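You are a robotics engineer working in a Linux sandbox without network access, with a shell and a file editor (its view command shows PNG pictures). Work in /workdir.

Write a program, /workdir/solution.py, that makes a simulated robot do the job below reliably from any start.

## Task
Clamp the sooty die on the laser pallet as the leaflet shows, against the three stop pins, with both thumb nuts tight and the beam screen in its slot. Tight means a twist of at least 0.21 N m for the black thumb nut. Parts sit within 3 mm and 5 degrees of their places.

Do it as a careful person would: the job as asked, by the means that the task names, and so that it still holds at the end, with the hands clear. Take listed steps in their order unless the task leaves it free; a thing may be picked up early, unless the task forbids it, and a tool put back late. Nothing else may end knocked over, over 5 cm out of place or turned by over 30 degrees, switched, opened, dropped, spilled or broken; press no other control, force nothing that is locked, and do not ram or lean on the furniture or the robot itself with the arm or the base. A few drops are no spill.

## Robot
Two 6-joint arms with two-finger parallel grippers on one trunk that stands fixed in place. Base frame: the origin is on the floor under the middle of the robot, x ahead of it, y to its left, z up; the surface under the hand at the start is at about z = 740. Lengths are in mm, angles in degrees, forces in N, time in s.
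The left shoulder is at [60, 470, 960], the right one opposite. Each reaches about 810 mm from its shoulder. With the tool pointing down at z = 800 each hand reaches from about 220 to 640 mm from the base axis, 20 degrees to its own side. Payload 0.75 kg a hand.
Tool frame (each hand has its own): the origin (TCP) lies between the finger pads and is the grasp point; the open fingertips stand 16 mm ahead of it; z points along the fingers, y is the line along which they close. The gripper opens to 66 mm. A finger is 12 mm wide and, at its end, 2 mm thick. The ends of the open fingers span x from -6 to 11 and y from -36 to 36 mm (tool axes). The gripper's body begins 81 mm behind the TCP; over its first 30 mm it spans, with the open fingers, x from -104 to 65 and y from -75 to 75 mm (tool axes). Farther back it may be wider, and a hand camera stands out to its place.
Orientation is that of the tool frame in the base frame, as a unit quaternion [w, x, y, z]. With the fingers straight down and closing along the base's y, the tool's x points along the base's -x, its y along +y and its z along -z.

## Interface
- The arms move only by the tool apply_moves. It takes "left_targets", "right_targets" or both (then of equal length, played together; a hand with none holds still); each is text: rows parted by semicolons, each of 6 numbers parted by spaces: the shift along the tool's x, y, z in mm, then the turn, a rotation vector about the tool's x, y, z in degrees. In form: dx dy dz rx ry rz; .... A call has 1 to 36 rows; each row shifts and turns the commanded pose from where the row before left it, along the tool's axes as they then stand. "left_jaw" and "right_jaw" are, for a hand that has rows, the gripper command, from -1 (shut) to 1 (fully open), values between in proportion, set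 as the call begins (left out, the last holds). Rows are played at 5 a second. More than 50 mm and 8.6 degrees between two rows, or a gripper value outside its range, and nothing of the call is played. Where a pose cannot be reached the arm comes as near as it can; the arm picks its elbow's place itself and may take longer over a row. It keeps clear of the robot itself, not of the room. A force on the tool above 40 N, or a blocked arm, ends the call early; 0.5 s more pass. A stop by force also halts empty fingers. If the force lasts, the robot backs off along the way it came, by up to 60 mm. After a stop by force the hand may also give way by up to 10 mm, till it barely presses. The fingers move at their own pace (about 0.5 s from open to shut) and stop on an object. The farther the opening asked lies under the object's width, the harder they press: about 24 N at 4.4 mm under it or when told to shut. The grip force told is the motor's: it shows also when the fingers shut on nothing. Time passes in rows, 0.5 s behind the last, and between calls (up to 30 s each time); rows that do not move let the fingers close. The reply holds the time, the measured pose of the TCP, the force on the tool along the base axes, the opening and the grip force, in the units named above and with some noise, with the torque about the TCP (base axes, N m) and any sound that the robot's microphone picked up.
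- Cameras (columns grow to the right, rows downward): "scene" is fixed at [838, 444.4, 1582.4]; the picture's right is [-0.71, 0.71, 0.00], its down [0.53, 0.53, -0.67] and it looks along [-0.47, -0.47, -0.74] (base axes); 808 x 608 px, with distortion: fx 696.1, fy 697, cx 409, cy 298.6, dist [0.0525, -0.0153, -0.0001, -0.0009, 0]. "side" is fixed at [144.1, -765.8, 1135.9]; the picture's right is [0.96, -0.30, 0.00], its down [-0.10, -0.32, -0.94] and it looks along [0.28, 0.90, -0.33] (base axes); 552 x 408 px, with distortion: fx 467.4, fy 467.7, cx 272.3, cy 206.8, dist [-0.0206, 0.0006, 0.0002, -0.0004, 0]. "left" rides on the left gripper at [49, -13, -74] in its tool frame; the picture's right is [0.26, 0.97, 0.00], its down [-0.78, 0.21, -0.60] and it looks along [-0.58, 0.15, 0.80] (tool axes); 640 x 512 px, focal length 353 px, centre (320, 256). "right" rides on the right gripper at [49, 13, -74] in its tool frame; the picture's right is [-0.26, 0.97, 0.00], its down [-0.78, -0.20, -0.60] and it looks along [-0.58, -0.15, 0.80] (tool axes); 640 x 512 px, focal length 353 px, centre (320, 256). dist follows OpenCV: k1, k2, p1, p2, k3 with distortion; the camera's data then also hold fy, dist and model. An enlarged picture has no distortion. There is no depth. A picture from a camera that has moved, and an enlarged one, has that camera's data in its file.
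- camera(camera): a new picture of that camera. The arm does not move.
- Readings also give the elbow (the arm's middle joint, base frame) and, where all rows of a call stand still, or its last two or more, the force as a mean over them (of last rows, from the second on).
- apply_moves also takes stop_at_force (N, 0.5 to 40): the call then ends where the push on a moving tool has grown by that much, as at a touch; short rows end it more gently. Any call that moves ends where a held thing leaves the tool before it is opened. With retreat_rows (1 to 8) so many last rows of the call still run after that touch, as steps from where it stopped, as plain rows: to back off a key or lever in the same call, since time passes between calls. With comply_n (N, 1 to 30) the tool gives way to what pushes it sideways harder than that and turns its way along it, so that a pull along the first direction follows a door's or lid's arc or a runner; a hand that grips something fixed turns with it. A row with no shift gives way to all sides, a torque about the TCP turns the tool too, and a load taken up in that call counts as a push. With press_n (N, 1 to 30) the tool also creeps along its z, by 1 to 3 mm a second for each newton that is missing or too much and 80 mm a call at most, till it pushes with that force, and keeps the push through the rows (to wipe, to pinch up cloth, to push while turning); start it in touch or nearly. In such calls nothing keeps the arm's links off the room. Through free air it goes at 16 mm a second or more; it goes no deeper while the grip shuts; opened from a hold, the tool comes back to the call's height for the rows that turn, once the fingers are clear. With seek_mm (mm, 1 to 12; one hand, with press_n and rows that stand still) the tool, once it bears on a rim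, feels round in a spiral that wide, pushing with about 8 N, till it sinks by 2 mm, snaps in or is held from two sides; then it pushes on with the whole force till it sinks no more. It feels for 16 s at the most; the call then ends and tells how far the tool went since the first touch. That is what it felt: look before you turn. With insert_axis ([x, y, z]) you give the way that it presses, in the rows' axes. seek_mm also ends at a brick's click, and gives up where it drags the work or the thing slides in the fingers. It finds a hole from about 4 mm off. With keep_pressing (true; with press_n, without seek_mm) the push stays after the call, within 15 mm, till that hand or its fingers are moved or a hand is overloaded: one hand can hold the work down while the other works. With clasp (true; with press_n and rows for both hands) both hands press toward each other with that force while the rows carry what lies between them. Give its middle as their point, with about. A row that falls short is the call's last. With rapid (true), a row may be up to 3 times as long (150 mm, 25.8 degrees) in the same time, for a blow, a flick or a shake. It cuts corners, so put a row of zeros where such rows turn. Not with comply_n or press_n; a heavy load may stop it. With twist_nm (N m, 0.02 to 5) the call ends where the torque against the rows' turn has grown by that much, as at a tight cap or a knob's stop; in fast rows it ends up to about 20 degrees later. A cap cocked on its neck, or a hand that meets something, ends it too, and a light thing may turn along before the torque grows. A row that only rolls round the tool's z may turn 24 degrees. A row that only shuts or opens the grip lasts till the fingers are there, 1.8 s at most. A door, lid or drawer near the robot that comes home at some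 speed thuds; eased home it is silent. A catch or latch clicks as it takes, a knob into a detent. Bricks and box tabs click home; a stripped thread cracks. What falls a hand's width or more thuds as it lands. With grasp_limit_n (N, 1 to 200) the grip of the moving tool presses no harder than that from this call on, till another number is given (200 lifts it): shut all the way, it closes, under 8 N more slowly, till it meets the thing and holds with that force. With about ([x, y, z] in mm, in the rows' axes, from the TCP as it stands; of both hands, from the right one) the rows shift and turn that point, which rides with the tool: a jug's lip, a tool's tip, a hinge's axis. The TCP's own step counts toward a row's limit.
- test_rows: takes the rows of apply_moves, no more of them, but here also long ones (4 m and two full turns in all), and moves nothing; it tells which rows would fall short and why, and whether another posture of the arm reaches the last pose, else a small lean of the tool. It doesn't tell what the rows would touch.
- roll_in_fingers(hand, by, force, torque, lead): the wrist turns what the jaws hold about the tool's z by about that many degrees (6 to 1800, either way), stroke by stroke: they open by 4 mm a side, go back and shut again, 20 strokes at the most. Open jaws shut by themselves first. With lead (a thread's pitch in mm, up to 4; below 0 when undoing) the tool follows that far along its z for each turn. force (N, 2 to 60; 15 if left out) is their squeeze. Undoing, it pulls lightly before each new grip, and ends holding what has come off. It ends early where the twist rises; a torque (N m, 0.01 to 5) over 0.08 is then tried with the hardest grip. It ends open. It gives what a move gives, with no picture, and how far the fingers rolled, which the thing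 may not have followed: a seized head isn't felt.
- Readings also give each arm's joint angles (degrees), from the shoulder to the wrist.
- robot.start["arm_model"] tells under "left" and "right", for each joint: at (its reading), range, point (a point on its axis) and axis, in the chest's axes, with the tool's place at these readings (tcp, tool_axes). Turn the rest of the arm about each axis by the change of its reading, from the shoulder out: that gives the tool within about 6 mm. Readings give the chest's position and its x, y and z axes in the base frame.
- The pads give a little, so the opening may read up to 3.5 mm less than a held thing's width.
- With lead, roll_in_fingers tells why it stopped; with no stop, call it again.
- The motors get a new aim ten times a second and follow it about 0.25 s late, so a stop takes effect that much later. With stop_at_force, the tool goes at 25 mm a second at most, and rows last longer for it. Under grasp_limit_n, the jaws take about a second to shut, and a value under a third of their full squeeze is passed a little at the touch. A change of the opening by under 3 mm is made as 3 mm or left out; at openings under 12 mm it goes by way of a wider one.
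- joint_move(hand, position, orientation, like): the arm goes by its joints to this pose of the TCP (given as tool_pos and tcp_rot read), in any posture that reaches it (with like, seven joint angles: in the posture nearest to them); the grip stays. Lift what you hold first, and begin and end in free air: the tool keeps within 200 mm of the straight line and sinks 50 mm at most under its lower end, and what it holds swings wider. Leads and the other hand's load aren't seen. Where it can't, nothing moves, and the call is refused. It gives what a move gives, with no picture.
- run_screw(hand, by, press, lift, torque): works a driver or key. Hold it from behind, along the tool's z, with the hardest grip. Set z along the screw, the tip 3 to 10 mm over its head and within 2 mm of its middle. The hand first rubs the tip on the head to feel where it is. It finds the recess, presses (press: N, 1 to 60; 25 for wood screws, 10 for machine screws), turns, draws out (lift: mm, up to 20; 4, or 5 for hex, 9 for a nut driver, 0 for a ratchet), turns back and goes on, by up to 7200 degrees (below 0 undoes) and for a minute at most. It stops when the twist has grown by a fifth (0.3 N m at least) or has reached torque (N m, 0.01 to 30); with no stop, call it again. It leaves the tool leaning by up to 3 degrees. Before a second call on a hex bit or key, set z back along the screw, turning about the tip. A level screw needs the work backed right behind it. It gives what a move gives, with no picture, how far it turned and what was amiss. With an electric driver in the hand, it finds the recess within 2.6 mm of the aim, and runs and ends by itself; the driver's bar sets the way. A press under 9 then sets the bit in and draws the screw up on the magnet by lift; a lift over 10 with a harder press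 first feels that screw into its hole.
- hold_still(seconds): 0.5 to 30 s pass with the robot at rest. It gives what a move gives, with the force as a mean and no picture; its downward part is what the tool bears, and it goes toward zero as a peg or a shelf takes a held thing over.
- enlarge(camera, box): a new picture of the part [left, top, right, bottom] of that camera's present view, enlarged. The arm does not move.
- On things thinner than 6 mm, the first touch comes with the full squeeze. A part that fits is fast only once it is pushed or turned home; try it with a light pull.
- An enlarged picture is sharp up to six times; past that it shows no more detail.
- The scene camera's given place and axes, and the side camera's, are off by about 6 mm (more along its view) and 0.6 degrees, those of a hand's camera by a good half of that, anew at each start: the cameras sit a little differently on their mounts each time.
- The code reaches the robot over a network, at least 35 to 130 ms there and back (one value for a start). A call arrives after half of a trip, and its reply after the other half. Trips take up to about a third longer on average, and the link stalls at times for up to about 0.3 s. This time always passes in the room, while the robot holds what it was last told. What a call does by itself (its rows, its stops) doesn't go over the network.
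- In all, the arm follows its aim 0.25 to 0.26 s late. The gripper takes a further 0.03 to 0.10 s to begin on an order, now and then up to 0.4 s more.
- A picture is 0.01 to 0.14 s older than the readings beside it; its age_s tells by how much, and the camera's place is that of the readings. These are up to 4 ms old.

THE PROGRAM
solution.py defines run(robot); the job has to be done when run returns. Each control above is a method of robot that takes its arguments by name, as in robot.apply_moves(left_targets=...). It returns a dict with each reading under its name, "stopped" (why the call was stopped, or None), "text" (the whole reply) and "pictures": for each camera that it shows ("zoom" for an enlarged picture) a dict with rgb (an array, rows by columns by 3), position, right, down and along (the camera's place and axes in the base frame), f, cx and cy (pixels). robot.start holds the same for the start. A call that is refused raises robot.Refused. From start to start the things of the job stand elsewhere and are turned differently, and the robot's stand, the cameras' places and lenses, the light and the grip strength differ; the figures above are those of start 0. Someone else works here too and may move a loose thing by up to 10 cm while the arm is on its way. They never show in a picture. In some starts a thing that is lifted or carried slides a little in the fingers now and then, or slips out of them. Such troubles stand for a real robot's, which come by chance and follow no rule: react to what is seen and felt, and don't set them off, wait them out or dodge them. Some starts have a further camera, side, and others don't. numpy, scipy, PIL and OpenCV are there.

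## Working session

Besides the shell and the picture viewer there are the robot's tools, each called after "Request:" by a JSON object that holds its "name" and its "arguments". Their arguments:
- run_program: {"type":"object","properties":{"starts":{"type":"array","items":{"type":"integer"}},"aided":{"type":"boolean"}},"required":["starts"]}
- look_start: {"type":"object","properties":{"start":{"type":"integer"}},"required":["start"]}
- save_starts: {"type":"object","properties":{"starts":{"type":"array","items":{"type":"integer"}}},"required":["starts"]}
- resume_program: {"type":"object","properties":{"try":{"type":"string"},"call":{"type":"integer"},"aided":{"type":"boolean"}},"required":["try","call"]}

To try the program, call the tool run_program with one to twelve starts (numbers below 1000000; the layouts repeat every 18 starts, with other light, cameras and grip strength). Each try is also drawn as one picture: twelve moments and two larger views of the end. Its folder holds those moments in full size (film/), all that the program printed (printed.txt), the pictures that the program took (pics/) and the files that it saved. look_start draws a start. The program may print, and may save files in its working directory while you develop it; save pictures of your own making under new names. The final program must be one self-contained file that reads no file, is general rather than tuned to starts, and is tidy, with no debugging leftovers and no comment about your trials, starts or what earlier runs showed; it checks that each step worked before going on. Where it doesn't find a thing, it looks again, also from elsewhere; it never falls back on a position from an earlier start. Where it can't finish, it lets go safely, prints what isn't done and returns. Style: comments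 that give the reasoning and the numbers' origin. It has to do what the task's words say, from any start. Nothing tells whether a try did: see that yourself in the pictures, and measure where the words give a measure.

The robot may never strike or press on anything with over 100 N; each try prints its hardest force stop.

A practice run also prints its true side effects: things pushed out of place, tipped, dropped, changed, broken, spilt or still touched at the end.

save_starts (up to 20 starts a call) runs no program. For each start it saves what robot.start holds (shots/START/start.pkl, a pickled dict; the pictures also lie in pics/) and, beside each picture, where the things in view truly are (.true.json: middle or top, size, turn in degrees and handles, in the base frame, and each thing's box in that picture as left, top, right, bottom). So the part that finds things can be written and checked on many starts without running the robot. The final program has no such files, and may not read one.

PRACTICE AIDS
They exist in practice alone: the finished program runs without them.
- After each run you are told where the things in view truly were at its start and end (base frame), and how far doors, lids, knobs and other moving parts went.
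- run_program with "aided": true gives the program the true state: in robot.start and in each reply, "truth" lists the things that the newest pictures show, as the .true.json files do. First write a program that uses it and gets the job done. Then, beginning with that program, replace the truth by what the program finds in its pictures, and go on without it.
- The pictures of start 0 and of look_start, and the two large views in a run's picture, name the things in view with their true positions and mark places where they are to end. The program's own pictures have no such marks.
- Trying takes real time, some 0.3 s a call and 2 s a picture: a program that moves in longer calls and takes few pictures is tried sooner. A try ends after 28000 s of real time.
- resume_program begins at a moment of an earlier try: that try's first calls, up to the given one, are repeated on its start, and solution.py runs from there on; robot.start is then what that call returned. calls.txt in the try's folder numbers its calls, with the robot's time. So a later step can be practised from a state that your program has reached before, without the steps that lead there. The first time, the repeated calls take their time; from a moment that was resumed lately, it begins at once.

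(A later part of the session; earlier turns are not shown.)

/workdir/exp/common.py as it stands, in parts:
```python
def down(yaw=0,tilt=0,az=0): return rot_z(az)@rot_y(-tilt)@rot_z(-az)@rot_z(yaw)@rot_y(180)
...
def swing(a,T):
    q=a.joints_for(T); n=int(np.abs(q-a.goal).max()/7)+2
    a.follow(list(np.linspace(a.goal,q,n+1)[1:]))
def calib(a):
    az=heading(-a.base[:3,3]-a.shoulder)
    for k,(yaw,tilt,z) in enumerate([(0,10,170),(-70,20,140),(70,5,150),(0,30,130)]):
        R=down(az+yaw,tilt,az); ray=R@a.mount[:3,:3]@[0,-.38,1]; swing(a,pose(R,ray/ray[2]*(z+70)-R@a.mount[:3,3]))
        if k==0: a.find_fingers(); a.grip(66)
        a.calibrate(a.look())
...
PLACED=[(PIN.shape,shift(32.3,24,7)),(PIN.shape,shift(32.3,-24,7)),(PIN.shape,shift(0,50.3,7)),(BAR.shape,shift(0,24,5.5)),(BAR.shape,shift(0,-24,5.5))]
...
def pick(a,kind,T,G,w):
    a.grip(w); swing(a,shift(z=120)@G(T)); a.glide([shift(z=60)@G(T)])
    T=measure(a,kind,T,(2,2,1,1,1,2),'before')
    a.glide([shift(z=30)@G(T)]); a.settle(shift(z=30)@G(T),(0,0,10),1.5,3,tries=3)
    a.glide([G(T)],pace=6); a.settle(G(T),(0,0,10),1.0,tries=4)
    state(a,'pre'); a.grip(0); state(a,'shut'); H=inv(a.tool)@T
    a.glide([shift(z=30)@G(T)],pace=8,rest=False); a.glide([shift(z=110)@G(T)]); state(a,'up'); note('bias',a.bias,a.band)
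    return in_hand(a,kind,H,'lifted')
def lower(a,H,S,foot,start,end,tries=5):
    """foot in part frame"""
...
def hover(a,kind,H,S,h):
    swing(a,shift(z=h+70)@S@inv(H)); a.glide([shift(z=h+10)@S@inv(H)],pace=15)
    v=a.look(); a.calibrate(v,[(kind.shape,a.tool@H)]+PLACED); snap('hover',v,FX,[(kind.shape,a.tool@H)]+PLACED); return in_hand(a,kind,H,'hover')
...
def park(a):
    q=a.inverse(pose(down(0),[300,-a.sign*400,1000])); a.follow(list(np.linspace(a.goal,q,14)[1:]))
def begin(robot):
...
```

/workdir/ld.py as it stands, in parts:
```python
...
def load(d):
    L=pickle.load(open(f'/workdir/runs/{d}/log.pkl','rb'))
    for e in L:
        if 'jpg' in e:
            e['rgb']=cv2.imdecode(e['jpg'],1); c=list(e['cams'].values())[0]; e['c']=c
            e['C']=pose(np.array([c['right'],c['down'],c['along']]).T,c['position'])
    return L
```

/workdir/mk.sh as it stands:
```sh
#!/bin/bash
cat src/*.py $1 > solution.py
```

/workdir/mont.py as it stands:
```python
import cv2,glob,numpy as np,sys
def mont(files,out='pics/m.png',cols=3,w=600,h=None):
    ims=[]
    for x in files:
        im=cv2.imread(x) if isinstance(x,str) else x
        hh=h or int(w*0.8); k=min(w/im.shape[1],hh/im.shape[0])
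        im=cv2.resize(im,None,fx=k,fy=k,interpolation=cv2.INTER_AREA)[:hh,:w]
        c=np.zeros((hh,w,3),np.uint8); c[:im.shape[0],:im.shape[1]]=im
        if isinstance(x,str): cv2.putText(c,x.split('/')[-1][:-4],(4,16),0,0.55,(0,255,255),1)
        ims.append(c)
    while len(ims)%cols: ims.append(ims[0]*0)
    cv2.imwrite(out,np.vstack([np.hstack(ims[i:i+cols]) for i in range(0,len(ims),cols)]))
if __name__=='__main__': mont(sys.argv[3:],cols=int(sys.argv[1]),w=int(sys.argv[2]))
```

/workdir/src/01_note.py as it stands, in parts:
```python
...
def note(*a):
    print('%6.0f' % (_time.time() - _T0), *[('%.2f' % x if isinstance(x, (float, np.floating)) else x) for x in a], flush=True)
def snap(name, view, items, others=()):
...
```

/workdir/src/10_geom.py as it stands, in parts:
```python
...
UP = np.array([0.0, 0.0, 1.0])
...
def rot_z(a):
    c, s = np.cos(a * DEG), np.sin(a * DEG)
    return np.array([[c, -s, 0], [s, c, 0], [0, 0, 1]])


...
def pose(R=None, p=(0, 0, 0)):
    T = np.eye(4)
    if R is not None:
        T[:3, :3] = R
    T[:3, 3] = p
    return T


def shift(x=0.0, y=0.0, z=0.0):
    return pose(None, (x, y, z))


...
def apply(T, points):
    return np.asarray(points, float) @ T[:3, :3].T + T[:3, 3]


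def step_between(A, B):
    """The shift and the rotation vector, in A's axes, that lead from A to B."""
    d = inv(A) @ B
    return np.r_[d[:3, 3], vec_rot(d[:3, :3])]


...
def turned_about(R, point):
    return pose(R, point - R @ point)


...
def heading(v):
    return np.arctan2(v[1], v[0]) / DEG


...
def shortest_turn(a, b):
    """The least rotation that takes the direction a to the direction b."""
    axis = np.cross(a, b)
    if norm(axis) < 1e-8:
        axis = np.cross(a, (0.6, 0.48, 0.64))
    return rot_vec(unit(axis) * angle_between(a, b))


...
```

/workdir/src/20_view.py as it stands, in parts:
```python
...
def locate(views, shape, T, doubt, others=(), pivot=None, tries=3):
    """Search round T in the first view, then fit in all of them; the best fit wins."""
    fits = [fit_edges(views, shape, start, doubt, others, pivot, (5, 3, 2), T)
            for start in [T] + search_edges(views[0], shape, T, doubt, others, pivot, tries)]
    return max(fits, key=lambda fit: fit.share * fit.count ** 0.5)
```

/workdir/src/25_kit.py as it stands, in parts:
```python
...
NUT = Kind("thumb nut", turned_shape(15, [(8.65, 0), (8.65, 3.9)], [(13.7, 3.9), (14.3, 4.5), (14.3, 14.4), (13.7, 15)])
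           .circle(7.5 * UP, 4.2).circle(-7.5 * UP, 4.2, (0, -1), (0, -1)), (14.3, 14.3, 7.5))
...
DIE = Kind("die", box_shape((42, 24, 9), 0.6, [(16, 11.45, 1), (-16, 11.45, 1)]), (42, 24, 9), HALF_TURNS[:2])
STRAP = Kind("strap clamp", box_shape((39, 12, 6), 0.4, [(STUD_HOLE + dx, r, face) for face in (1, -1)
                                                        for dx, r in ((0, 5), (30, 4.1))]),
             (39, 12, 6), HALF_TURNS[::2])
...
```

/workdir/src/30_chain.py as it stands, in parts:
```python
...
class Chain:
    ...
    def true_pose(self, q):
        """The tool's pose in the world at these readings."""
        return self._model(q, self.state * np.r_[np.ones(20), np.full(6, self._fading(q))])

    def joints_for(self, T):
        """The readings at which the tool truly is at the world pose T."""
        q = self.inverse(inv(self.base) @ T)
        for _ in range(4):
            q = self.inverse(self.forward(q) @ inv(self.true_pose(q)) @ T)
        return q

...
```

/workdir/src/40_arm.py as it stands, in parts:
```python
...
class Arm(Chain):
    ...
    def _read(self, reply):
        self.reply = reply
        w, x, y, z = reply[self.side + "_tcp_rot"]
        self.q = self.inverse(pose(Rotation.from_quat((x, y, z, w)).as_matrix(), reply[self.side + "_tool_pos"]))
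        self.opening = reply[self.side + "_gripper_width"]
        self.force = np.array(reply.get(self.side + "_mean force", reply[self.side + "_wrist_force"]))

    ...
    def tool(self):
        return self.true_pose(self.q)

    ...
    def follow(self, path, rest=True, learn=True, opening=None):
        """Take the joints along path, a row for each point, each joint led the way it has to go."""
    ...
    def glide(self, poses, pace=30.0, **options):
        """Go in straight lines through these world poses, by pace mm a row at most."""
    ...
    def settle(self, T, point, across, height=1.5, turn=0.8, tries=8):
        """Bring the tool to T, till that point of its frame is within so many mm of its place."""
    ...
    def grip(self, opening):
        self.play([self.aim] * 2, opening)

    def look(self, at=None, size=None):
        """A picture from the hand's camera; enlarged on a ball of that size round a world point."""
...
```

View /workdir/pics/m.png

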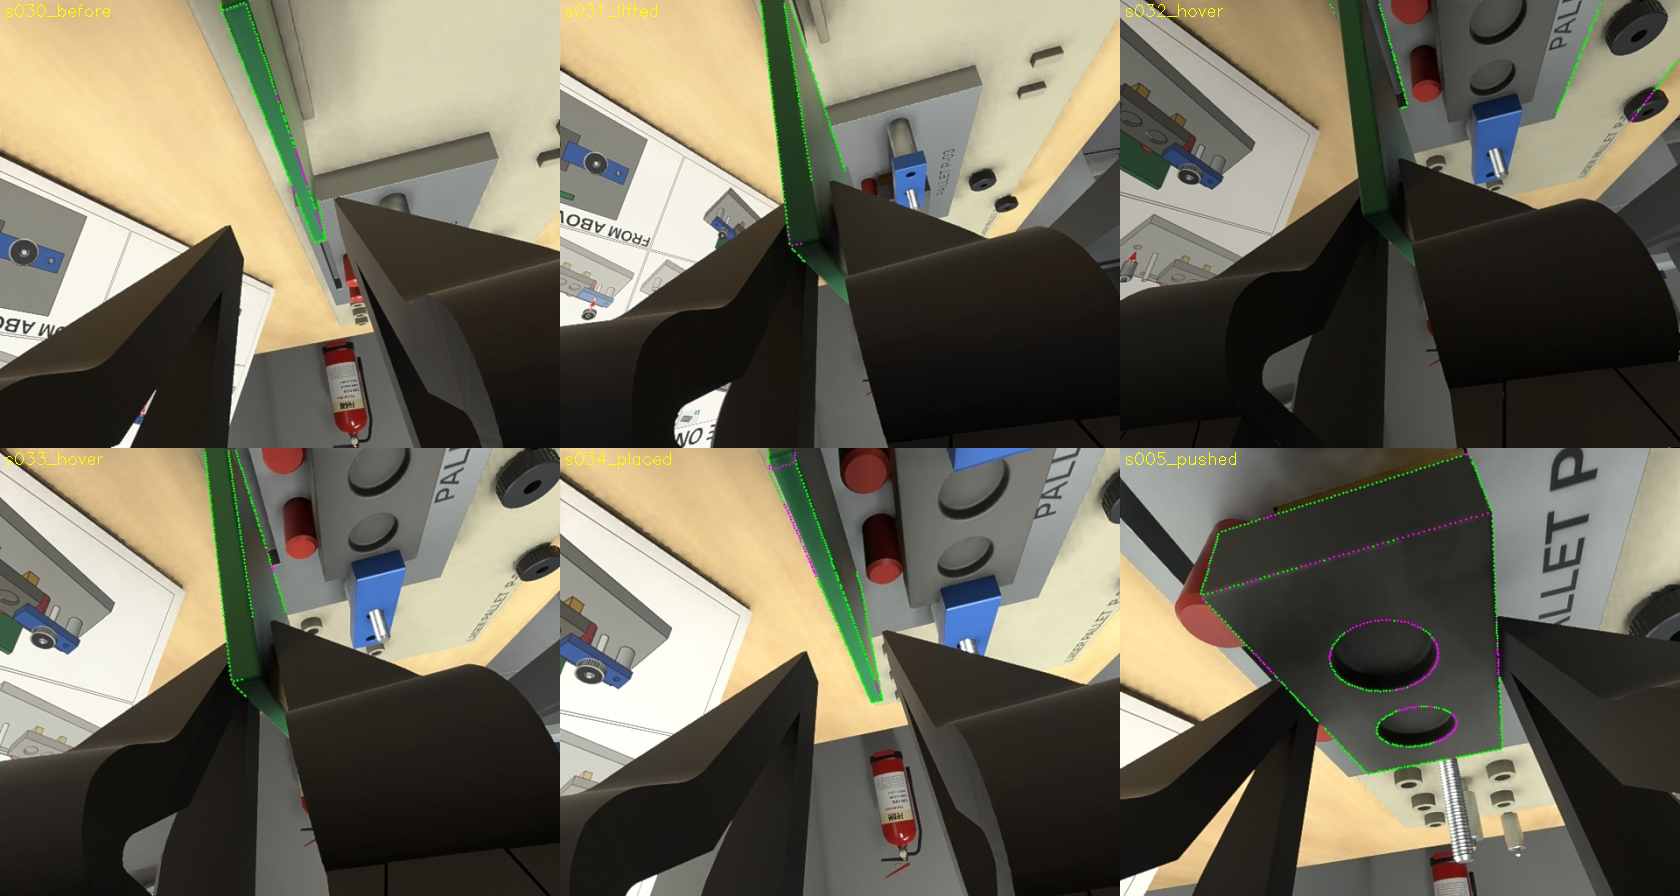

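```bash
cd /workdir; tail -42 runs/009_start0/calls.txt | tr '\n' ';'; cat > exp/e6b.py <<'E'
def tq(a): return np.array(a.reply[a.side+'_torque'])
def nutview(a,y,tag):
    z=a.look(np.array([0,y,58.]),50); T=shift(0,y,(a.tool@a.H)[2,3])
    f=locate([z],NUT.shape,T,(2,2,3,3,3,1),PLACED); note('nut',tag,f.share,f.count,f.pose[:3,3],f.pose[:3,2],'tool',a.tool[:3,3],'F',a.force,'T',tq(a)); snap(tag,z,[(NUT.shape,f.pose)],PLACED); return f.pose
def run(robot):
    L,R,things,P=begin(robot); a=L; calib(a)
    PLACED.extend([(DIE.shape,pose(rot_z(90),(2,2,25))),(STRAP.shape,pose(rot_z(90),(0,72.3,40))),(STRAP.shape,pose(rot_z(-90),(0,-72.3,40)))])
    nuts=things('black thumb nut')
    T=nuts[0]; azp=heading(T[:3,3]+P-a.shoulder); G=lambda T:pose(down(azp,0,azp),T[:3,3]+[0,0,-2])@shift(-4,0,-16)
    H=pick(a,NUT,T,G,48); S=pose(down(-90))@H; S=pose(shortest_turn(S[:3,2],UP)@S[:3,:3],(0,70,53.5))
    H=a.H=hover(a,NUT,H,S,18); lower(a,H,S,(0,0,-7.5),17.5,0,1); nutview(a,70,'down')
    a.follow([a.joints_for(shift(z=-2)@a.tool)],learn=False); nutview(a,70,'relaxed')
    C=np.array([0,70.,0]); T0=a.true_pose(a.goal)
    for ang in range(-20,-141,-20):
        a.follow([a.joints_for(turned_about(rot_z(ang+10),C)@T0),a.joints_for(turned_about(rot_z(ang),C)@T0)],rest=False,learn=False); note('turn',ang,(a.tool@H)[:3,3],a.q[5]-a.goal[5],a.force,tq(a))
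    nutview(a,70,'turned'); a.follow([a.q],learn=False); a.grip(40); nutview(a,70,'open')
    for k in range(6):
        T1=nutview(a,70,'stroke')
        T0=pose(down(30),(0,70,T1[2,3]-2))@shift(-4,0,-16); swing(a,T0); a.settle(T0,(4,0,12),0.8,1.0,tries=3); a.grip(0); w=a.opening
        for ang in range(-60,-241,-60):
            a.follow([a.joints_for(shift(z=-1+x/360*1.25)@turned_about(rot_z(x),C)@T0) for x in np.arange(ang+52.5,ang-1,-7.5)],rest=False,learn=False); note('turn',ang,apply(a.tool,(4,0,16)),a.q[5]-a.goal[5],a.force,tq(a),w)
        a.follow([a.q],learn=False); a.grip(40)
    nutview(a,70,'end')
E
cat exp/common.py exp/e6b.py > exp/e6.py; ./mk.sh exp/e6.py
```

```text
507 687.2 s apply_moves;508 688.0 s apply_moves;509 688.7 s apply_moves;510 689.5 s apply_moves;511 690.9 s apply_moves;512 691.9 s apply_moves;513 694.3 s apply_moves;514 694.4 s camera;515 694.7 s enlarge;516 697.5 s apply_moves;517 701.3 s apply_moves;518 702.3 s apply_moves;519 706.9 s apply_moves;520 708.5 s apply_moves;521 708.6 s camera;522 708.9 s enlarge;523 711.1 s apply_moves;524 713.4 s apply_moves;525 714.8 s apply_moves;526 716.2 s apply_moves;527 717.4 s apply_moves;528 718.8 s apply_moves;529 720.6 s apply_moves;530 720.6 s enlarge;531 724.0 s apply_moves;532 726.1 s apply_moves;533 726.2 s camera;534 726.5 s enlarge;535 728.7 s apply_moves;536 730.1 s apply_moves;537 731.6 s apply_moves;538 732.4 s apply_moves;539 733.1 s apply_moves;540 733.9 s apply_moves;541 734.7 s apply_moves;542 736.1 s apply_moves;543 737.3 s apply_moves;544 739.8 s apply_moves;545 739.8 s camera;546 740.1 s enlarge;547 742.6 s apply_moves;548 746.4 s apply_moves;
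```

```bash
cd /workdir; cat > exp/e6b.py <<'E'
def tq(a): return np.array(a.reply[a.side+'_torque'])
def nutview(a,y,z0,tag):
    z=a.look(np.array([0,y,z0]),50); T=shift(0,y,z0)
    f=locate([z],NUT.shape,T,(1.5,1.5,4,3,3,1),PLACED); note('nut',tag,f.share,f.count,f.pose[:3,3],f.pose[:3,2],'tool',a.tool[:3,3],'F',a.force,'T',tq(a)); snap(tag,z,[(NUT.shape,f.pose)],PLACED); return f.pose[2,3]
def run(robot):
    fresh=robot.start['t']<1
    L,R,things,P=begin(robot); a=L; calib(a)
    if fresh: PLACED.clear()
    else: PLACED.extend([(DIE.shape,pose(rot_z(90),(2,2,25))),(STRAP.shape,pose(rot_z(90),(0,72.3,40))),(STRAP.shape,pose(rot_z(-90),(0,-72.3,40)))])
    nuts=things('black thumb nut')
    for T,y,tilt in zip(nuts,(70,-70),(0,25)):
      try:
        azp=heading(T[:3,3]+P-a.shoulder); az=heading(np.array([0,y,0])+P-a.shoulder); G=lambda T:pose(down(azp,tilt,azp),T[:3,3]+[0,0,-2+tilt/10])@shift(-4,0,-16)
        H=pick(a,NUT,T,G,48); S=pose(down(az+45,tilt,az+45))@H; S=pose(shortest_turn(S[:3,2],UP)@S[:3,:3],(0,y,53.5))
        H=hover(a,NUT,H,S,18); lower(a,H,S,(0,0,-7.5),17.5,0,1); z=nutview(a,y,(a.tool@H)[2,3],'down')
        a.follow([a.joints_for(shift(z=-2)@a.tool)],learn=False); z=nutview(a,y,z,'relaxed')
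        C=np.array([0,y,0.]); T0=a.true_pose(a.goal)
        for ang in range(-20,-101,-20):
            a.follow([a.joints_for(turned_about(rot_z(ang+10),C)@T0),a.joints_for(turned_about(rot_z(ang),C)@T0)],rest=False,learn=False); note('turn',ang,(a.tool@H)[:3,3],a.q[5]-a.goal[5],a.force,tq(a))
        z=nutview(a,y,z,'turned'); a.follow([a.q],learn=False); a.grip(40)
        half=120 if tilt==0 else 50
        for k in range(4):
            z=nutview(a,y,z,'stroke')
            T0=pose(down(az+half,tilt,az+half),(0,y,z-1+tilt/10))@shift(-4,0,-16)
            a.follow([a.joints_for(turned_about(rot_z(x),C)@T0) for x in np.linspace(-2*half,0,int(half/3.5))]); a.settle(T0,(4,0,12),0.8,1.0,tries=3); a.grip(0); w=a.opening
            for ang in np.linspace(0,-2*half,5)[1:]:
                a.follow([a.joints_for(shift(z=-1+x/360*1.25)@turned_about(rot_z(x),C)@T0) for x in np.linspace(ang+half/2,ang,int(half/14)+2)[1:]],rest=False,learn=False); note('turn',ang,apply(a.tool,(4,0,16)),step_between(a.true_pose(a.goal),a.tool)[3:],a.force,tq(a),w)
            a.follow([a.q],learn=False); a.grip(40)
        z=nutview(a,y,z,'end')
        if tilt==0:
          for k in range(3 if not fresh else 1):
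            T0=pose(down(az),(0,y,z+0))@shift(-4,0,-16); swing(a,T0); a.settle(T0,(4,0,12),0.8,1.0,tries=3)
            r=robot.roll_in_fingers(hand=a.side,by=1800,force=15,torque=0.3,lead=1.25); a._read(r); note(r['text'][-700:].replace('\n',' | ')); note(list(r.keys())); a.aim=a.q.copy(); a.goal=a.q.copy()
            z=nutview(a,y,z-4,'rolled')
        a.glide([shift(z=70)@a.tool])
      except Trouble as e: note(e); a.grip(44); a.glide([shift(z=70)@a.tool])
    park(a)
E
cat exp/common.py exp/e6b.py > exp/e6.py; ./mk.sh exp/e6.py
```

```text
(no output)
```

Request:
{"name": "run_program", "arguments": {"starts": [3], "aided": true}}

```text
start 3: the program ran to its end; ended at 420 s after 196 calls; force stops 0; side effects: none; picture: runs/010_start3/film.png
truly, at the start (base frame, mm): stop pin middle [481.0, 463.0, 759.0], turned 59.0 degrees; stop pin middle [442.0, 348.0, 771.0], turned 109.0 degrees; stop pin middle [462.0, 253.0, 771.0], turned -90.0 degrees; sooty die middle [394.0, -148.0, 761.0], turned -90.0 degrees; rest bar middle [368.0, 456.0, 750.0], turned 142.0 degrees; heel post middle [421.0, 458.0, 767.0], turned 159.0 degrees; strap clamp middle [310.0, -15.0, 766.0], turned -90.0 degrees; rest bar middle [370.0, 337.0, 762.0], turned -13.0 degrees; heel post middle [454.0, 291.0, 779.0], turned -37.0 degrees; strap clamp middle [310.0, -148.0, 766.0], turned -90.0 degrees; beam screen middle [472.0, -148.0, 787.0], turned -90.0 degrees; black thumb nut middle [271.0, 218.0, 759.0], turned -18.0 degrees; black thumb nut middle [313.0, 136.0, 759.0], turned 113.0 degrees; laser pallet middle [424.0, 80.0, 794.0], turned -90.0 degrees; cream kit board middle [382.0, 80.0, 754.0], turned -90.0 degrees; pallet leaflet middle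 [694.0, -20.0, 873.0], turned -99.0 degrees
truly, at the end (base frame, mm): stop pin middle [481.0, 463.0, 759.0], turned 59.0 degrees; stop pin middle [442.0, 348.0, 771.0], turned 109.0 degrees; stop pin middle [462.0, 253.0, 771.0], turned -90.0 degrees; sooty die middle [394.0, -148.0, 761.0], turned -90.0 degrees; rest bar middle [368.0, 456.0, 750.0], turned 142.0 degrees; heel post middle [421.0, 458.0, 767.0], turned 159.0 degrees; strap clamp middle [310.0, -15.0, 766.0], turned -90.0 degrees; rest bar middle [370.0, 337.0, 762.0], turned -13.0 degrees; heel post middle [454.0, 291.0, 779.0], turned -37.0 degrees; strap clamp middle [310.0, -148.0, 766.0], turned -90.0 degrees; beam screen middle [472.0, -148.0, 787.0], turned -90.0 degrees; black thumb nut middle [424.0, 150.0, 829.0], turned -144.0 degrees; black thumb nut middle [430.0, -18.0, 779.0], turned -30.0 degrees; blue t-shirt middle [593.0, -421.0, 786.0], its own corners (two of the hem, then the upper outer ends) [[636.0, -323.0, 742.0], [618.0, -355.0, 741.0], [554.0, -324.0, 771.0], [568.0, -325.0, 744.0]], the middle of its top edge [572.0, -479.0, 819.0], 12% lying open; laser pallet middle [424.0, 80.0, 794.0], turned -90.0 degrees; cream kit board middle [382.0, 80.0, 754.0], turned -90.0 degrees
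  0.18  0.36] [-7.6  6.6  0.1] [-0.05 -0.13  0.07] 0.00
   695 nut stroke 0.16 72 [ -3.29 -69.06  75.62] [-0.05 -0.07  1.  ] tool [  3.27 -66.29  91.19] F [ 2.73 -3.08 -0.49] T [-0.04 -0.04  0.02]
   695 snap 22 stroke
   703 settle left [1.6 1.9 1.5] 0.71 [ 0.02  0.14 -0.12  0.7  -0.2  -0.01]
   705 settle left [ 2.44 -0.63  1.49] 0.51 [ 0.02 -0.23  0.59  0.48 -0.22  0.02]
   707 settle left [ 2.51 -1.18  1.48] 0.49 [ 0.04 -0.2   0.54  0.38 -0.01 -0.08]
   713 turn -25.00 [  0.14 -69.18  75.12] [-0.46 -0.22  0.23] [ 6.2 -9.  -0.4] [0.16 0.05 0.04] 0.00
   715 turn -50.00 [ -1.14 -69.5   73.57] [-0.63  0.13  0.1 ] [ 5.1 -7.8 -1.1] [ 0.14  0.06 -0.02] 0.00
   717 turn -75.00 [ -0.74 -68.68  75.72] [0.05 0.04 0.25] [-7.3  5.5 -0.1] [-0.03 -0.12  0.04] 0.00
   719 turn -100.00 [ -0.86 -69.64  75.88] [-0.49  0.26  0.27] [-7.1  6.3  0.1] [-0.05 -0.12  0.04] 0.00
   725 nut stroke 0.11 56 [ -2.17 -70.08  84.43] [-0.07  0.04  1.  ] tool [  0.59 -67.72  91.86] F [ 3.7  -2.99  0.1 ] T [ 0.07  0.14 -0.08]
   725 snap 23 stroke
   731 settle left [-0.46  0.4   0.52] 0.50 [-0.19  0.14 -0.27  0.59  0.01 -0.3 ]
   735 turn -25.00 [  0.99 -68.33  84.88] [-0.75 -0.1   0.19] [ 6.  -8.3 -1.5] [0.11 0.07 0.01] 0.00
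   737 turn -50.00 [  0.44 -68.52  83.41] [-0.42  0.17  0.22] [ 4.4 -6.4 -0.9] [-0.07 -0.07  0.  ] 0.00
   739 turn -75.00 [  0.16 -68.94  84.81] [-0.56 -0.01  0.25] [-6.3  4.9  0.3] [-0.03 -0.13  0.03] 0.00
   742 turn -100.00 [  1.2  -69.58  83.88] [-0.53  0.27  0.19] [-7.5  6.3  0.2] [ 0.   -0.14  0.06] 0.00
   750 nut stroke 0.13 63 [ -0.42 -68.7   91.76] [-0.02  0.01  1.  ] tool [  2.47 -67.79 100.39] F [-1.3   0.93 -0.08] T [ 0.04  0.1  -0.06]
   750 snap 24 stroke
   758 settle left [0.24 1.52 0.67] 0.33 [ 0.02  0.11 -0.1   0.23 -0.27 -0.07]
   760 settle left [0.81 0.11 1.03] 0.44 [-0.06  0.09 -0.09  0.47  0.1  -0.18]
   762 settle left [0.5  0.16 0.48] 0.21 [-0.02 -0.    0.04  0.22 -0.05 -0.14]
   766 turn -25.00 [ -0.33 -69.34  90.65] [-0.19 -0.19  0.26] [ 6.5 -8.9 -0.7] [0.11 0.08 0.03] 0.00
   768 turn -50.00 [  0.74 -69.5   89.44] [-0.4   0.02  0.17] [ 5.2 -7.2 -1.9] [ 0.14  0.07 -0.02] 0.00
   770 turn -75.00 [  1.59 -71.14  91.22] [-0.63  0.    0.11] [-6.1  6.1  0.2] [-0.02 -0.13  0.07] 0.00
   772 turn -100.00 [  1.48 -69.05  92.22] [-0.45  0.02  0.28] [-8.   6.4 -0.4] [-0.01 -0.11  0.05] 0.00
   778 nut end 0.11 56 [ -1.2  -68.48  94.3 ] [-0.02 -0.02  1.  ] tool [  2.46 -66.52 107.36] F [ 5.25 -4.71  0.32] T [ 0.06  0.13 -0.05]
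   778 snap 25 end
```

```bash
cd /workdir; d=$(ls -d runs/*_start3 | tail -1); grep -v -e settle -e snap -e calibrate $d/printed.txt | cut -c1-900
```

```text
     2 ['stop pin', 'stop pin', 'stop pin', 'sooty die', 'rest bar', 'heel post', 'strap clamp', 'rest bar', 'heel post', 'strap clamp', 'beam screen', 'black thumb nut', 'black thumb nut', 'laser pallet', 'cream kit board', 'pallet leaflet']
    20 fingers left 0.97 145 [ 3.53  0.59 -6.53]
    59 measure before thumb nut 0.75 590 [-0.61  0.4   3.23 -0.22  0.32  0.  ] [0.04 0.03 0.09 0.19 0.18 2.  ]
    66 pre tool [-151.43  135.29    3.56] goal [-150.89  135.51    4.23] F [ 1.7 -1.5 -0.4] w 48.10
    68 shut tool [-150.96  135.33    3.59] goal [-150.89  135.51    4.23] F [ 2.12 -2.25 -0.55] w 27.40
    74 up tool [-154.88  136.66  116.37] goal [-150.89  135.51  114.23] F [-3.3  3.  -1.6] w 27.40
    74 bias [ 0.2  -0.23 -0.44  0.14 -0.01  0.22] [0.17 0.75 0.45 0.14 0.15 0.28]
    77 in hand lifted thumb nut 0.69 326 [-0.87  0.07 -0.61  0.47  0.26 -0.  ] pos [ 4.91 -0.23 13.95] [0.04 0.02 0.06 0.16 0.13 3.  ] w 27.40
    92 in hand hover thumb nut 0.67 320 [ 0.   -0.01  0.1  -0.08 -0.2   0.  ] pos [ 4.9  -0.24 13.85] [0.04 0.02 0.06 0.16 0.13 3.  ] w 27.40
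   105 down 18.50 [ 0.11 -0.79 19.21] [ 1.3 -1.5  1. ]
   107 down 16.50 [ 0.18 -0.78 18.95] [0.4 0.  4.2]
   110 down 14.50 [-0.05 -0.72 18.69] [ 2.6 -0.2  8.1]
   112 down 12.50 [-0.01 -0.84 18.8 ] [-2.   1.7  9.3]
   114 nut down 0.75 329 [ 0.7  69.09 71.71] [ 0.04 -0.    1.  ] tool [ 5.48 69.62 85.52] F [-2.   1.7  9.3] T [ 0.23  0.25 -0.05]
   123 nut relaxed 0.76 334 [ 0.47 69.09 71.46] [ 0.04 -0.    1.  ] tool [ 5.29 69.62 85.25] F [-4.1  3.3  2.2] T [ 0.18  0.13 -0.03]
   129 turn -20 [-0.98 69.15 71.94] 0.28 [-8.5  5.6  0.9] [-0.03 -0.05 -0.02]
   133 turn -40 [-0.48 69.2  72.09] 0.15 [0.2 1.  1.7] [0.14 0.14 0.02]
   135 turn -60 [-0.78 69.36 72.24] -0.04 [-2.3  4.3  2.9] [ 0.07 -0.1  -0.01]
   138 turn -80 [-1.18 70.32 69.6 ] 0.56 [ 3.4 -1.8 -0.5] [ 0.05 -0.02  0.04]
   141 turn -100 [-0.45 70.41 70.14] 0.62 [ 5.4 -2.6 -0.1] [0.09 0.1  0.02]
   144 nut turned 0.79 349 [ 0.07 69.88 69.73] [-0.01 -0.05  1.  ] tool [-0.21 64.98 83.54] F [ 5.4 -2.6 -0.1] T [0.09 0.1  0.02]
   151 nut stroke 0.70 381 [ 0.07 70.45 63.26] [ 0.01 -0.01  1.  ] tool [-0.25 63.85 84.33] F [-3.38  3.3  -0.85] T [-0.07 -0.15  0.02]
   177 turn -60.00 [ 0.35 70.12 62.84] [ 0.34 -0.16 -0.46] [-1.1 -0.1  0. ] [0.17 0.09 0.03] 26.30
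   181 turn -120.00 [ 0.21 69.75 62.86] [ 0.29 -0.41 -0.46] [0.  1.6 1. ] [0.07 0.15 0.  ] 26.30
   188 turn -180.00 [-0.15 69.56 62.35] [-0.03 -0.37 -0.47] [ 1.6 -2.6  0.5] [-0.01 -0.01  0.07] 26.30
   194 turn -240.00 [-0.57 69.68 62.08] [ 0.02 -0.19 -0.07] [ 4.2 -3.   2.4] [-0.04  0.02  0.08] 26.30
   202 nut stroke 0.68 375 [ 0.97 70.22 62.25] [-0.   -0.01  1.  ] tool [-4.45 67.94 77.76] F [-0.03  0.55 -0.48] T [ 0.13  0.03 -0.02]
   220 turn -60.00 [ 0.05 70.02 61.69] [ 0.14  0.15 -0.23] [-8.4  5.8  0.1] [-0.06 -0.13  0.09] 27.80
   227 turn -120.00 [-0.96 70.95 62.09] [ 0.15 -0.12 -0.2 ] [-0.6  0.4  0.3] [0.13 0.08 0.04] 27.80
   233 turn -180.00 [ 0.23 71.27 61.45] [ 0.23 -0.14 -0.47] [ 2.5 -1.9  3.4] [0.14 0.05 0.05] 27.80
   239 turn -240.00 [ 1.18 70.47 61.44] [-0.04  0.03 -0.42] [ 3.9 -2.6 -0.5] [0.09 0.14 0.08] 27.80
   247 nut stroke 0.66 365 [ 1.07 70.01 61.37] [-0.01 -0.01  1.  ] tool [-2.74 68.17 76.71] F [ 3.22 -2.25 -0.12] T [0.15 0.09 0.02]
   273 turn -60.00 [-0.35 69.8  61.19] [ 0.15  0.15 -0.35] [-5.4  5.   0.2] [0.1  0.05 0.02] 27.80
   280 turn -120.00 [-0.11 69.86 61.27] [ 0.18 -0.01 -0.32] [-3.6  2.   0. ] [0.08 0.1  0.01] 27.80
   288 turn -180.00 [ 0.03 70.05 60.95] [ 0.24 -0.14 -0.22] [ 4.2 -4.3  3.7] [0.23 0.23 0.02] 27.80
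   296 turn -240.00 [ 0.26 69.93 60.73] [-0.16 -0.   -0.41] [ 3.  -3.1 -0.4] [ 0.   -0.03  0.03] 27.80
   305 nut stroke 0.68 377 [ 1.18 70.22 60.49] [-0.   -0.01  1.  ] tool [-3.74 68.1  76.21] F [ 2.66 -2.7  -0.57] T [ 0.11  0.06 -0.04]
   331 turn -60.00 [-0.54 69.87 59.71] [ 0.18  0.05 -0.33] [-3.   2.   0.3] [0.08 0.04 0.05] 27.80
   339 turn -120.00 [-0.35 70.23 60.35] [ 0.29 -0.05 -0.45] [-1.1  0.7  0.5] [-0.02  0.26  0.07] 27.80
   348 turn -180.00 [-0.17 70.25 60.15] [ 0.24 -0.14 -0.21] [ 4.7 -3.4  3. ] [0.2  0.14 0.02] 27.80
   354 turn -240.00 [ 0.36 70.31 59.74] [ 0.04 -0.31 -0.42] [ 4.5 -3.6  1.9] [0.11 0.15 0.04] 27.80
   363 nut end 0.69 382 [ 1.13 69.99 59.85] [-0.   -0.01  1.  ] tool [-3.44 68.04 75.73] F [-1.11  0.87 -2.33] T [-0.08 -0.08  0.01]
   509 1.6, 0.1] | left_mean force: [2.29, -2.38, -0.16] | left_torque: [-0.07, -0.07, -0.01] | left_gripper_width: 65.9 | left_gripper_force: 0.1 | left_joint angles: [39.7, 35.1, 0.0, 83.8, 3.9, 62.6, -129.7] | left_elbow: [230.0, 329.0, 1171.0] | right_tool_pos: [298.7, -400.3, 996.8] | right_tcp_rot: [-0.007, -0.001, 1.0, -0.002] | right_wrist_force: [-0.2, 0.6, 0.5] | right_mean force: [0.03, 0.01, -0.09] | right_torque: [0.04, 0.04, 0.03] | right_gripper_width: 65.9 | right_gripper_force: 0.0 | right_joint angles: [16.2, -18.9, 0.0, 121.7, 0.0, 78.1, 16.1] | right_elbow: [21.0, -481.0, 1263.0] | chest position: [0.1, 0.1, 960.1] | chest axes: [[1.0, 0.0, 0.0], [0.0, 1.0, 0.0], [0.0, 0.0, 1.0]] | fingers rolled: 207.0 | strokes: 5
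   509 ['stopped', 'text', 't', 'left_tool_pos', 'left_tcp_rot', 'left_wrist_force', 'left_mean force', 'left_torque', 'left_gripper_width', 'left_gripper_force', 'left_joint angles', 'left_elbow', 'right_tool_pos', 'right_tcp_rot', 'right_wrist_force', 'right_mean force', 'right_torque', 'right_gripper_width', 'right_gripper_force', 'right_joint angles', 'right_elbow', 'chest position', 'chest axes', 'fingers rolled', 'strokes', 'truth', 'pictures']
   512 nut rolled 0.65 339 [ 1.35 69.76 58.52] [-0.01 -0.01  1.  ] tool [-3.51 69.16 53.93] F [ 2.29 -2.38 -0.16] T [-0.07 -0.07 -0.01]
   532 measure before thumb nut 0.78 508 [ 1.52  0.58  3.05 -0.2   0.34  0.  ] [0.06 0.04 0.09 0.16 0.15 2.  ]
   556 pre tool [-114.05   60.09    7.2 ] goal [-114.02   59.68    6.74] F [-1.8  1.2 -1.5] w 48.10
   559 shut tool [-113.8    60.47    7.33] goal [-114.02   59.68    6.74] F [-1.71  1.77 -0.33] w 26.30
   567 up tool [-113.62   62.15  118.9 ] goal [-114.02   59.67  116.74] F [ 1.1 -0.6  0.7] w 26.30
   567 bias [-0.02  0.97 -0.26  0.24  0.27 -0.23] [0.12 1.04 0.43 0.07 0.15 0.12]
   570 in hand lifted thumb nut 0.79 283 [ 1.61  0.   -0.44  0.36 -0.98  0.  ] pos [ 5.52 -0.38 16.97] [0.07 0.04 0.06 0.12 0.09 3.  ] w 26.30
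   592 in hand hover thumb nut 0.72 261 [-0.02 -0.02 -0.05 -0.05 -0.02  0.  ] pos [ 5.52 -0.37 17.03] [0.07 0.04 0.06 0.12 0.1  3.  ] w 26.30
   613 down 18.50 [ 0.65  0.41 19.56] [ 1.3 -4.2  6.4]
   616 down 16.50 [ 1.24 -1.11 19.69] [ 0.3 -1.2  4.2]
   618 down 14.50 [ 1.35 -1.12 19.59] [-1.6  0.8  5.5]
   621 down 12.50 [ 1.45 -1.02 19.59] [-1.1 -0.2  9.6]
   624 nut down 0.78 280 [  2.13 -71.35  72.46] [0.   0.01 1.  ] tool [ -0.31 -70.75  90.22] F [-1.1 -0.2  9.6] T [0.13 0.13 0.04]
   633 nut relaxed 0.82 293 [  4.08 -70.76  72.9 ] [-0. -0.  1.] tool [  1.54 -70.25  90.59] F [-0.4  0.3  0.2] T [0.1  0.14 0.07]
   639 turn -20 [  2.79 -71.92  72.79] 0.66 [ 6.1 -8.4 -1.5] [0.12 0.05 0.05]
   643 turn -40 [  2.16 -72.74  72.88] 0.58 [ 5.8 -7.7 -0.1] [0.17 0.08 0.02]
   647 turn -60 [  0.83 -73.35  72.87] -0.07 [-6.2  6.3  0.8] [-0.05 -0.12  0.05]
   651 turn -80 [  0.79 -73.26  72.92] -0.24 [-7.3  6.2  0.7] [-0.05 -0.12  0.04]
   654 turn -100 [ -0.   -72.19  72.81] 0.03 [-7.3  5.8  1.2] [-0.04 -0.14  0.09]
   656 nut turned 0.83 299 [  0.18 -73.27  72.48] [-0.01 -0.01  1.  ] tool [  1.   -71.07  90.21] F [-7.3  5.8  1.2] T [-0.04 -0.14  0.09]
   667 nut stroke 0.17 87 [ -0.24 -70.56  74.71] [-0.02 -0.09  1.  ] tool [  1.61 -71.06  90.33] F [ 2.58 -2.36  0.14] T [ 0.    0.13 -0.05]
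   683 turn -25.00 [  0.17 -69.3   74.06] [-0.22 -0.14  0.18] [ 5.4 -8.3 -0.9] [0.11 0.04 0.  ] 0.00
   685 turn -50.00 [  0.21 -67.67  72.38] [-0.39  0.17  0.05] [ 6.1 -7.3 -1.4] [ 0.14  0.05 -0.04] 0.00
   687 turn -75.00 [  0.54 -69.76  75.14] [-0.38  0.03  0.19] [-6.1  6.3  1.3] [-0.02 -0.11  0.02] 0.00
   689 turn -100.00 [  1.56 -69.07  75.86] [-0.55  0.18  0.36] [-7.6  6.6  0.1] [-0.05 -0.13  0.07] 0.00
   695 nut stroke 0.16 72 [ -3.29 -69.06  75.62] [-0.05 -0.07  1.  ] tool [  3.27 -66.29  91.19] F [ 2.73 -3.08 -0.49] T [-0.04 -0.04  0.02]
   713 turn -25.00 [  0.14 -69.18  75.12] [-0.46 -0.22  0.23] [ 6.2 -9.  -0.4] [0.16 0.05 0.04] 0.00
   715 turn -50.00 [ -1.14 -69.5   73.57] [-0.63  0.13  0.1 ] [ 5.1 -7.8 -1.1] [ 0.14  0.06 -0.02] 0.00
   717 turn -75.00 [ -0.74 -68.68  75.72] [0.05 0.04 0.25] [-7.3  5.5 -0.1] [-0.03 -0.12  0.04] 0.00
   719 turn -100.00 [ -0.86 -69.64  75.88] [-0.49  0.26  0.27] [-7.1  6.3  0.1] [-0.05 -0.12  0.04] 0.00
   725 nut stroke 0.11 56 [ -2.17 -70.08  84.43] [-0.07  0.04  1.  ] tool [  0.59 -67.72  91.86] F [ 3.7  -2.99  0.1 ] T [ 0.07  0.14 -0.08]
   735 turn -25.00 [  0.99 -68.33  84.88] [-0.75 -0.1   0.19] [ 6.  -8.3 -1.5] [0.11 0.07 0.01] 0.00
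   737 turn -50.00 [  0.44 -68.52  83.41] [-0.42  0.17  0.22] [ 4.4 -6.4 -0.9] [-0.07 -0.07  0.  ] 0.00
   739 turn -75.00 [  0.16 -68.94  84.81] [-0.56 -0.01  0.25] [-6.3  4.9  0.3] [-0.03 -0.13  0.03] 0.00
   742 turn -100.00 [  1.2  -69.58  83.88] [-0.53  0.27  0.19] [-7.5  6.3  0.2] [ 0.   -0.14  0.06] 0.00
   750 nut stroke 0.13 63 [ -0.42 -68.7   91.76] [-0.02  0.01  1.  ] tool [  2.47 -67.79 100.39] F [-1.3   0.93 -0.08] T [ 0.04  0.1  -0.06]
   766 turn -25.00 [ -0.33 -69.34  90.65] [-0.19 -0.19  0.26] [ 6.5 -8.9 -0.7] [0.11 0.08 0.03] 0.00
   768 turn -50.00 [  0.74 -69.5   89.44] [-0.4   0.02  0.17] [ 5.2 -7.2 -1.9] [ 0.14  0.07 -0.02] 0.00
   770 turn -75.00 [  1.59 -71.14  91.22] [-0.63  0.    0.11] [-6.1  6.1  0.2] [-0.02 -0.13  0.07] 0.00
   772 turn -100.00 [  1.48 -69.05  92.22] [-0.45  0.02  0.28] [-8.   6.4 -0.4] [-0.01 -0.11  0.05] 0.00
   778 nut end 0.11 56 [ -1.2  -68.48  94.3 ] [-0.02 -0.02  1.  ] tool [  2.46 -66.52 107.36] F [ 5.25 -4.71  0.32] T [ 0.06  0.13 -0.05]
```

```bash
cd /workdir; python - <<'E'
import json,glob
for t in json.load(open(glob.glob('/workdir/shots/3/pics/*scene*.true.json')[0])):
    pass
d=json.load(open(glob.glob('/workdir/shots/3/pics/*scene*.true.json')[0]))
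d=d if isinstance(d,list) else d['things']
for t in d: print(t['name'],t.get('size'))
E
ls runs/010_start3/pics | grep png | tr '\n' ' '; python mont.py 4 440 runs/010_start3/s00[1-9]*.jpg runs/010_start3/s01[4-9]*.jpg runs/010_start3/s020*.jpg
```

```text
stop pin [16.0, 16.0, 38.0]
stop pin [16.0, 16.0, 38.0]
stop pin [16.0, 16.0, 38.0]
sooty die [84.0, 48.0, 18.0]
rest bar [12.0, 44.0, 21.0]
heel post [18.0, 18.0, 53.0]
strap clamp [78.0, 24.0, 12.0]
rest bar [12.0, 44.0, 21.0]
heel post [18.0, 18.0, 53.0]
strap clamp [78.0, 24.0, 12.0]
beam screen [120.0, 6.0, 70.0]
black thumb nut [29.0, 29.0, 15.0]
black thumb nut [29.0, 29.0, 15.0]
laser pallet [240.0, 125.0, 83.0]
cream kit board [640.0, 235.0, 28.0]
pallet leaflet [420.0, 193.0, 265.0]
000_left.png 000_right.png 000_scene.png 000_side.png 001_scene.png 010_zoom.png 012_left.png 015_left.png 018_left.png 020_left.png 025_left.png 026_zoom.png 035_zoom.png 039_left.png 040_zoom.png 052_zoom.png 054_zoom.png 062_zoom.png 065_zoom.png 082_zoom.png 096_zoom.png 110_zoom.png 124_zoom.png 132_zoom.png 137_left.png 138_zoom.png 152_zoom.png 156_left.png 157_zoom.png 167_zoom.png 169_zoom.png 176_zoom.png 179_zoom.png 191_zoom.png 204_zoom.png 214_zoom.png 225_zoom.png 
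```

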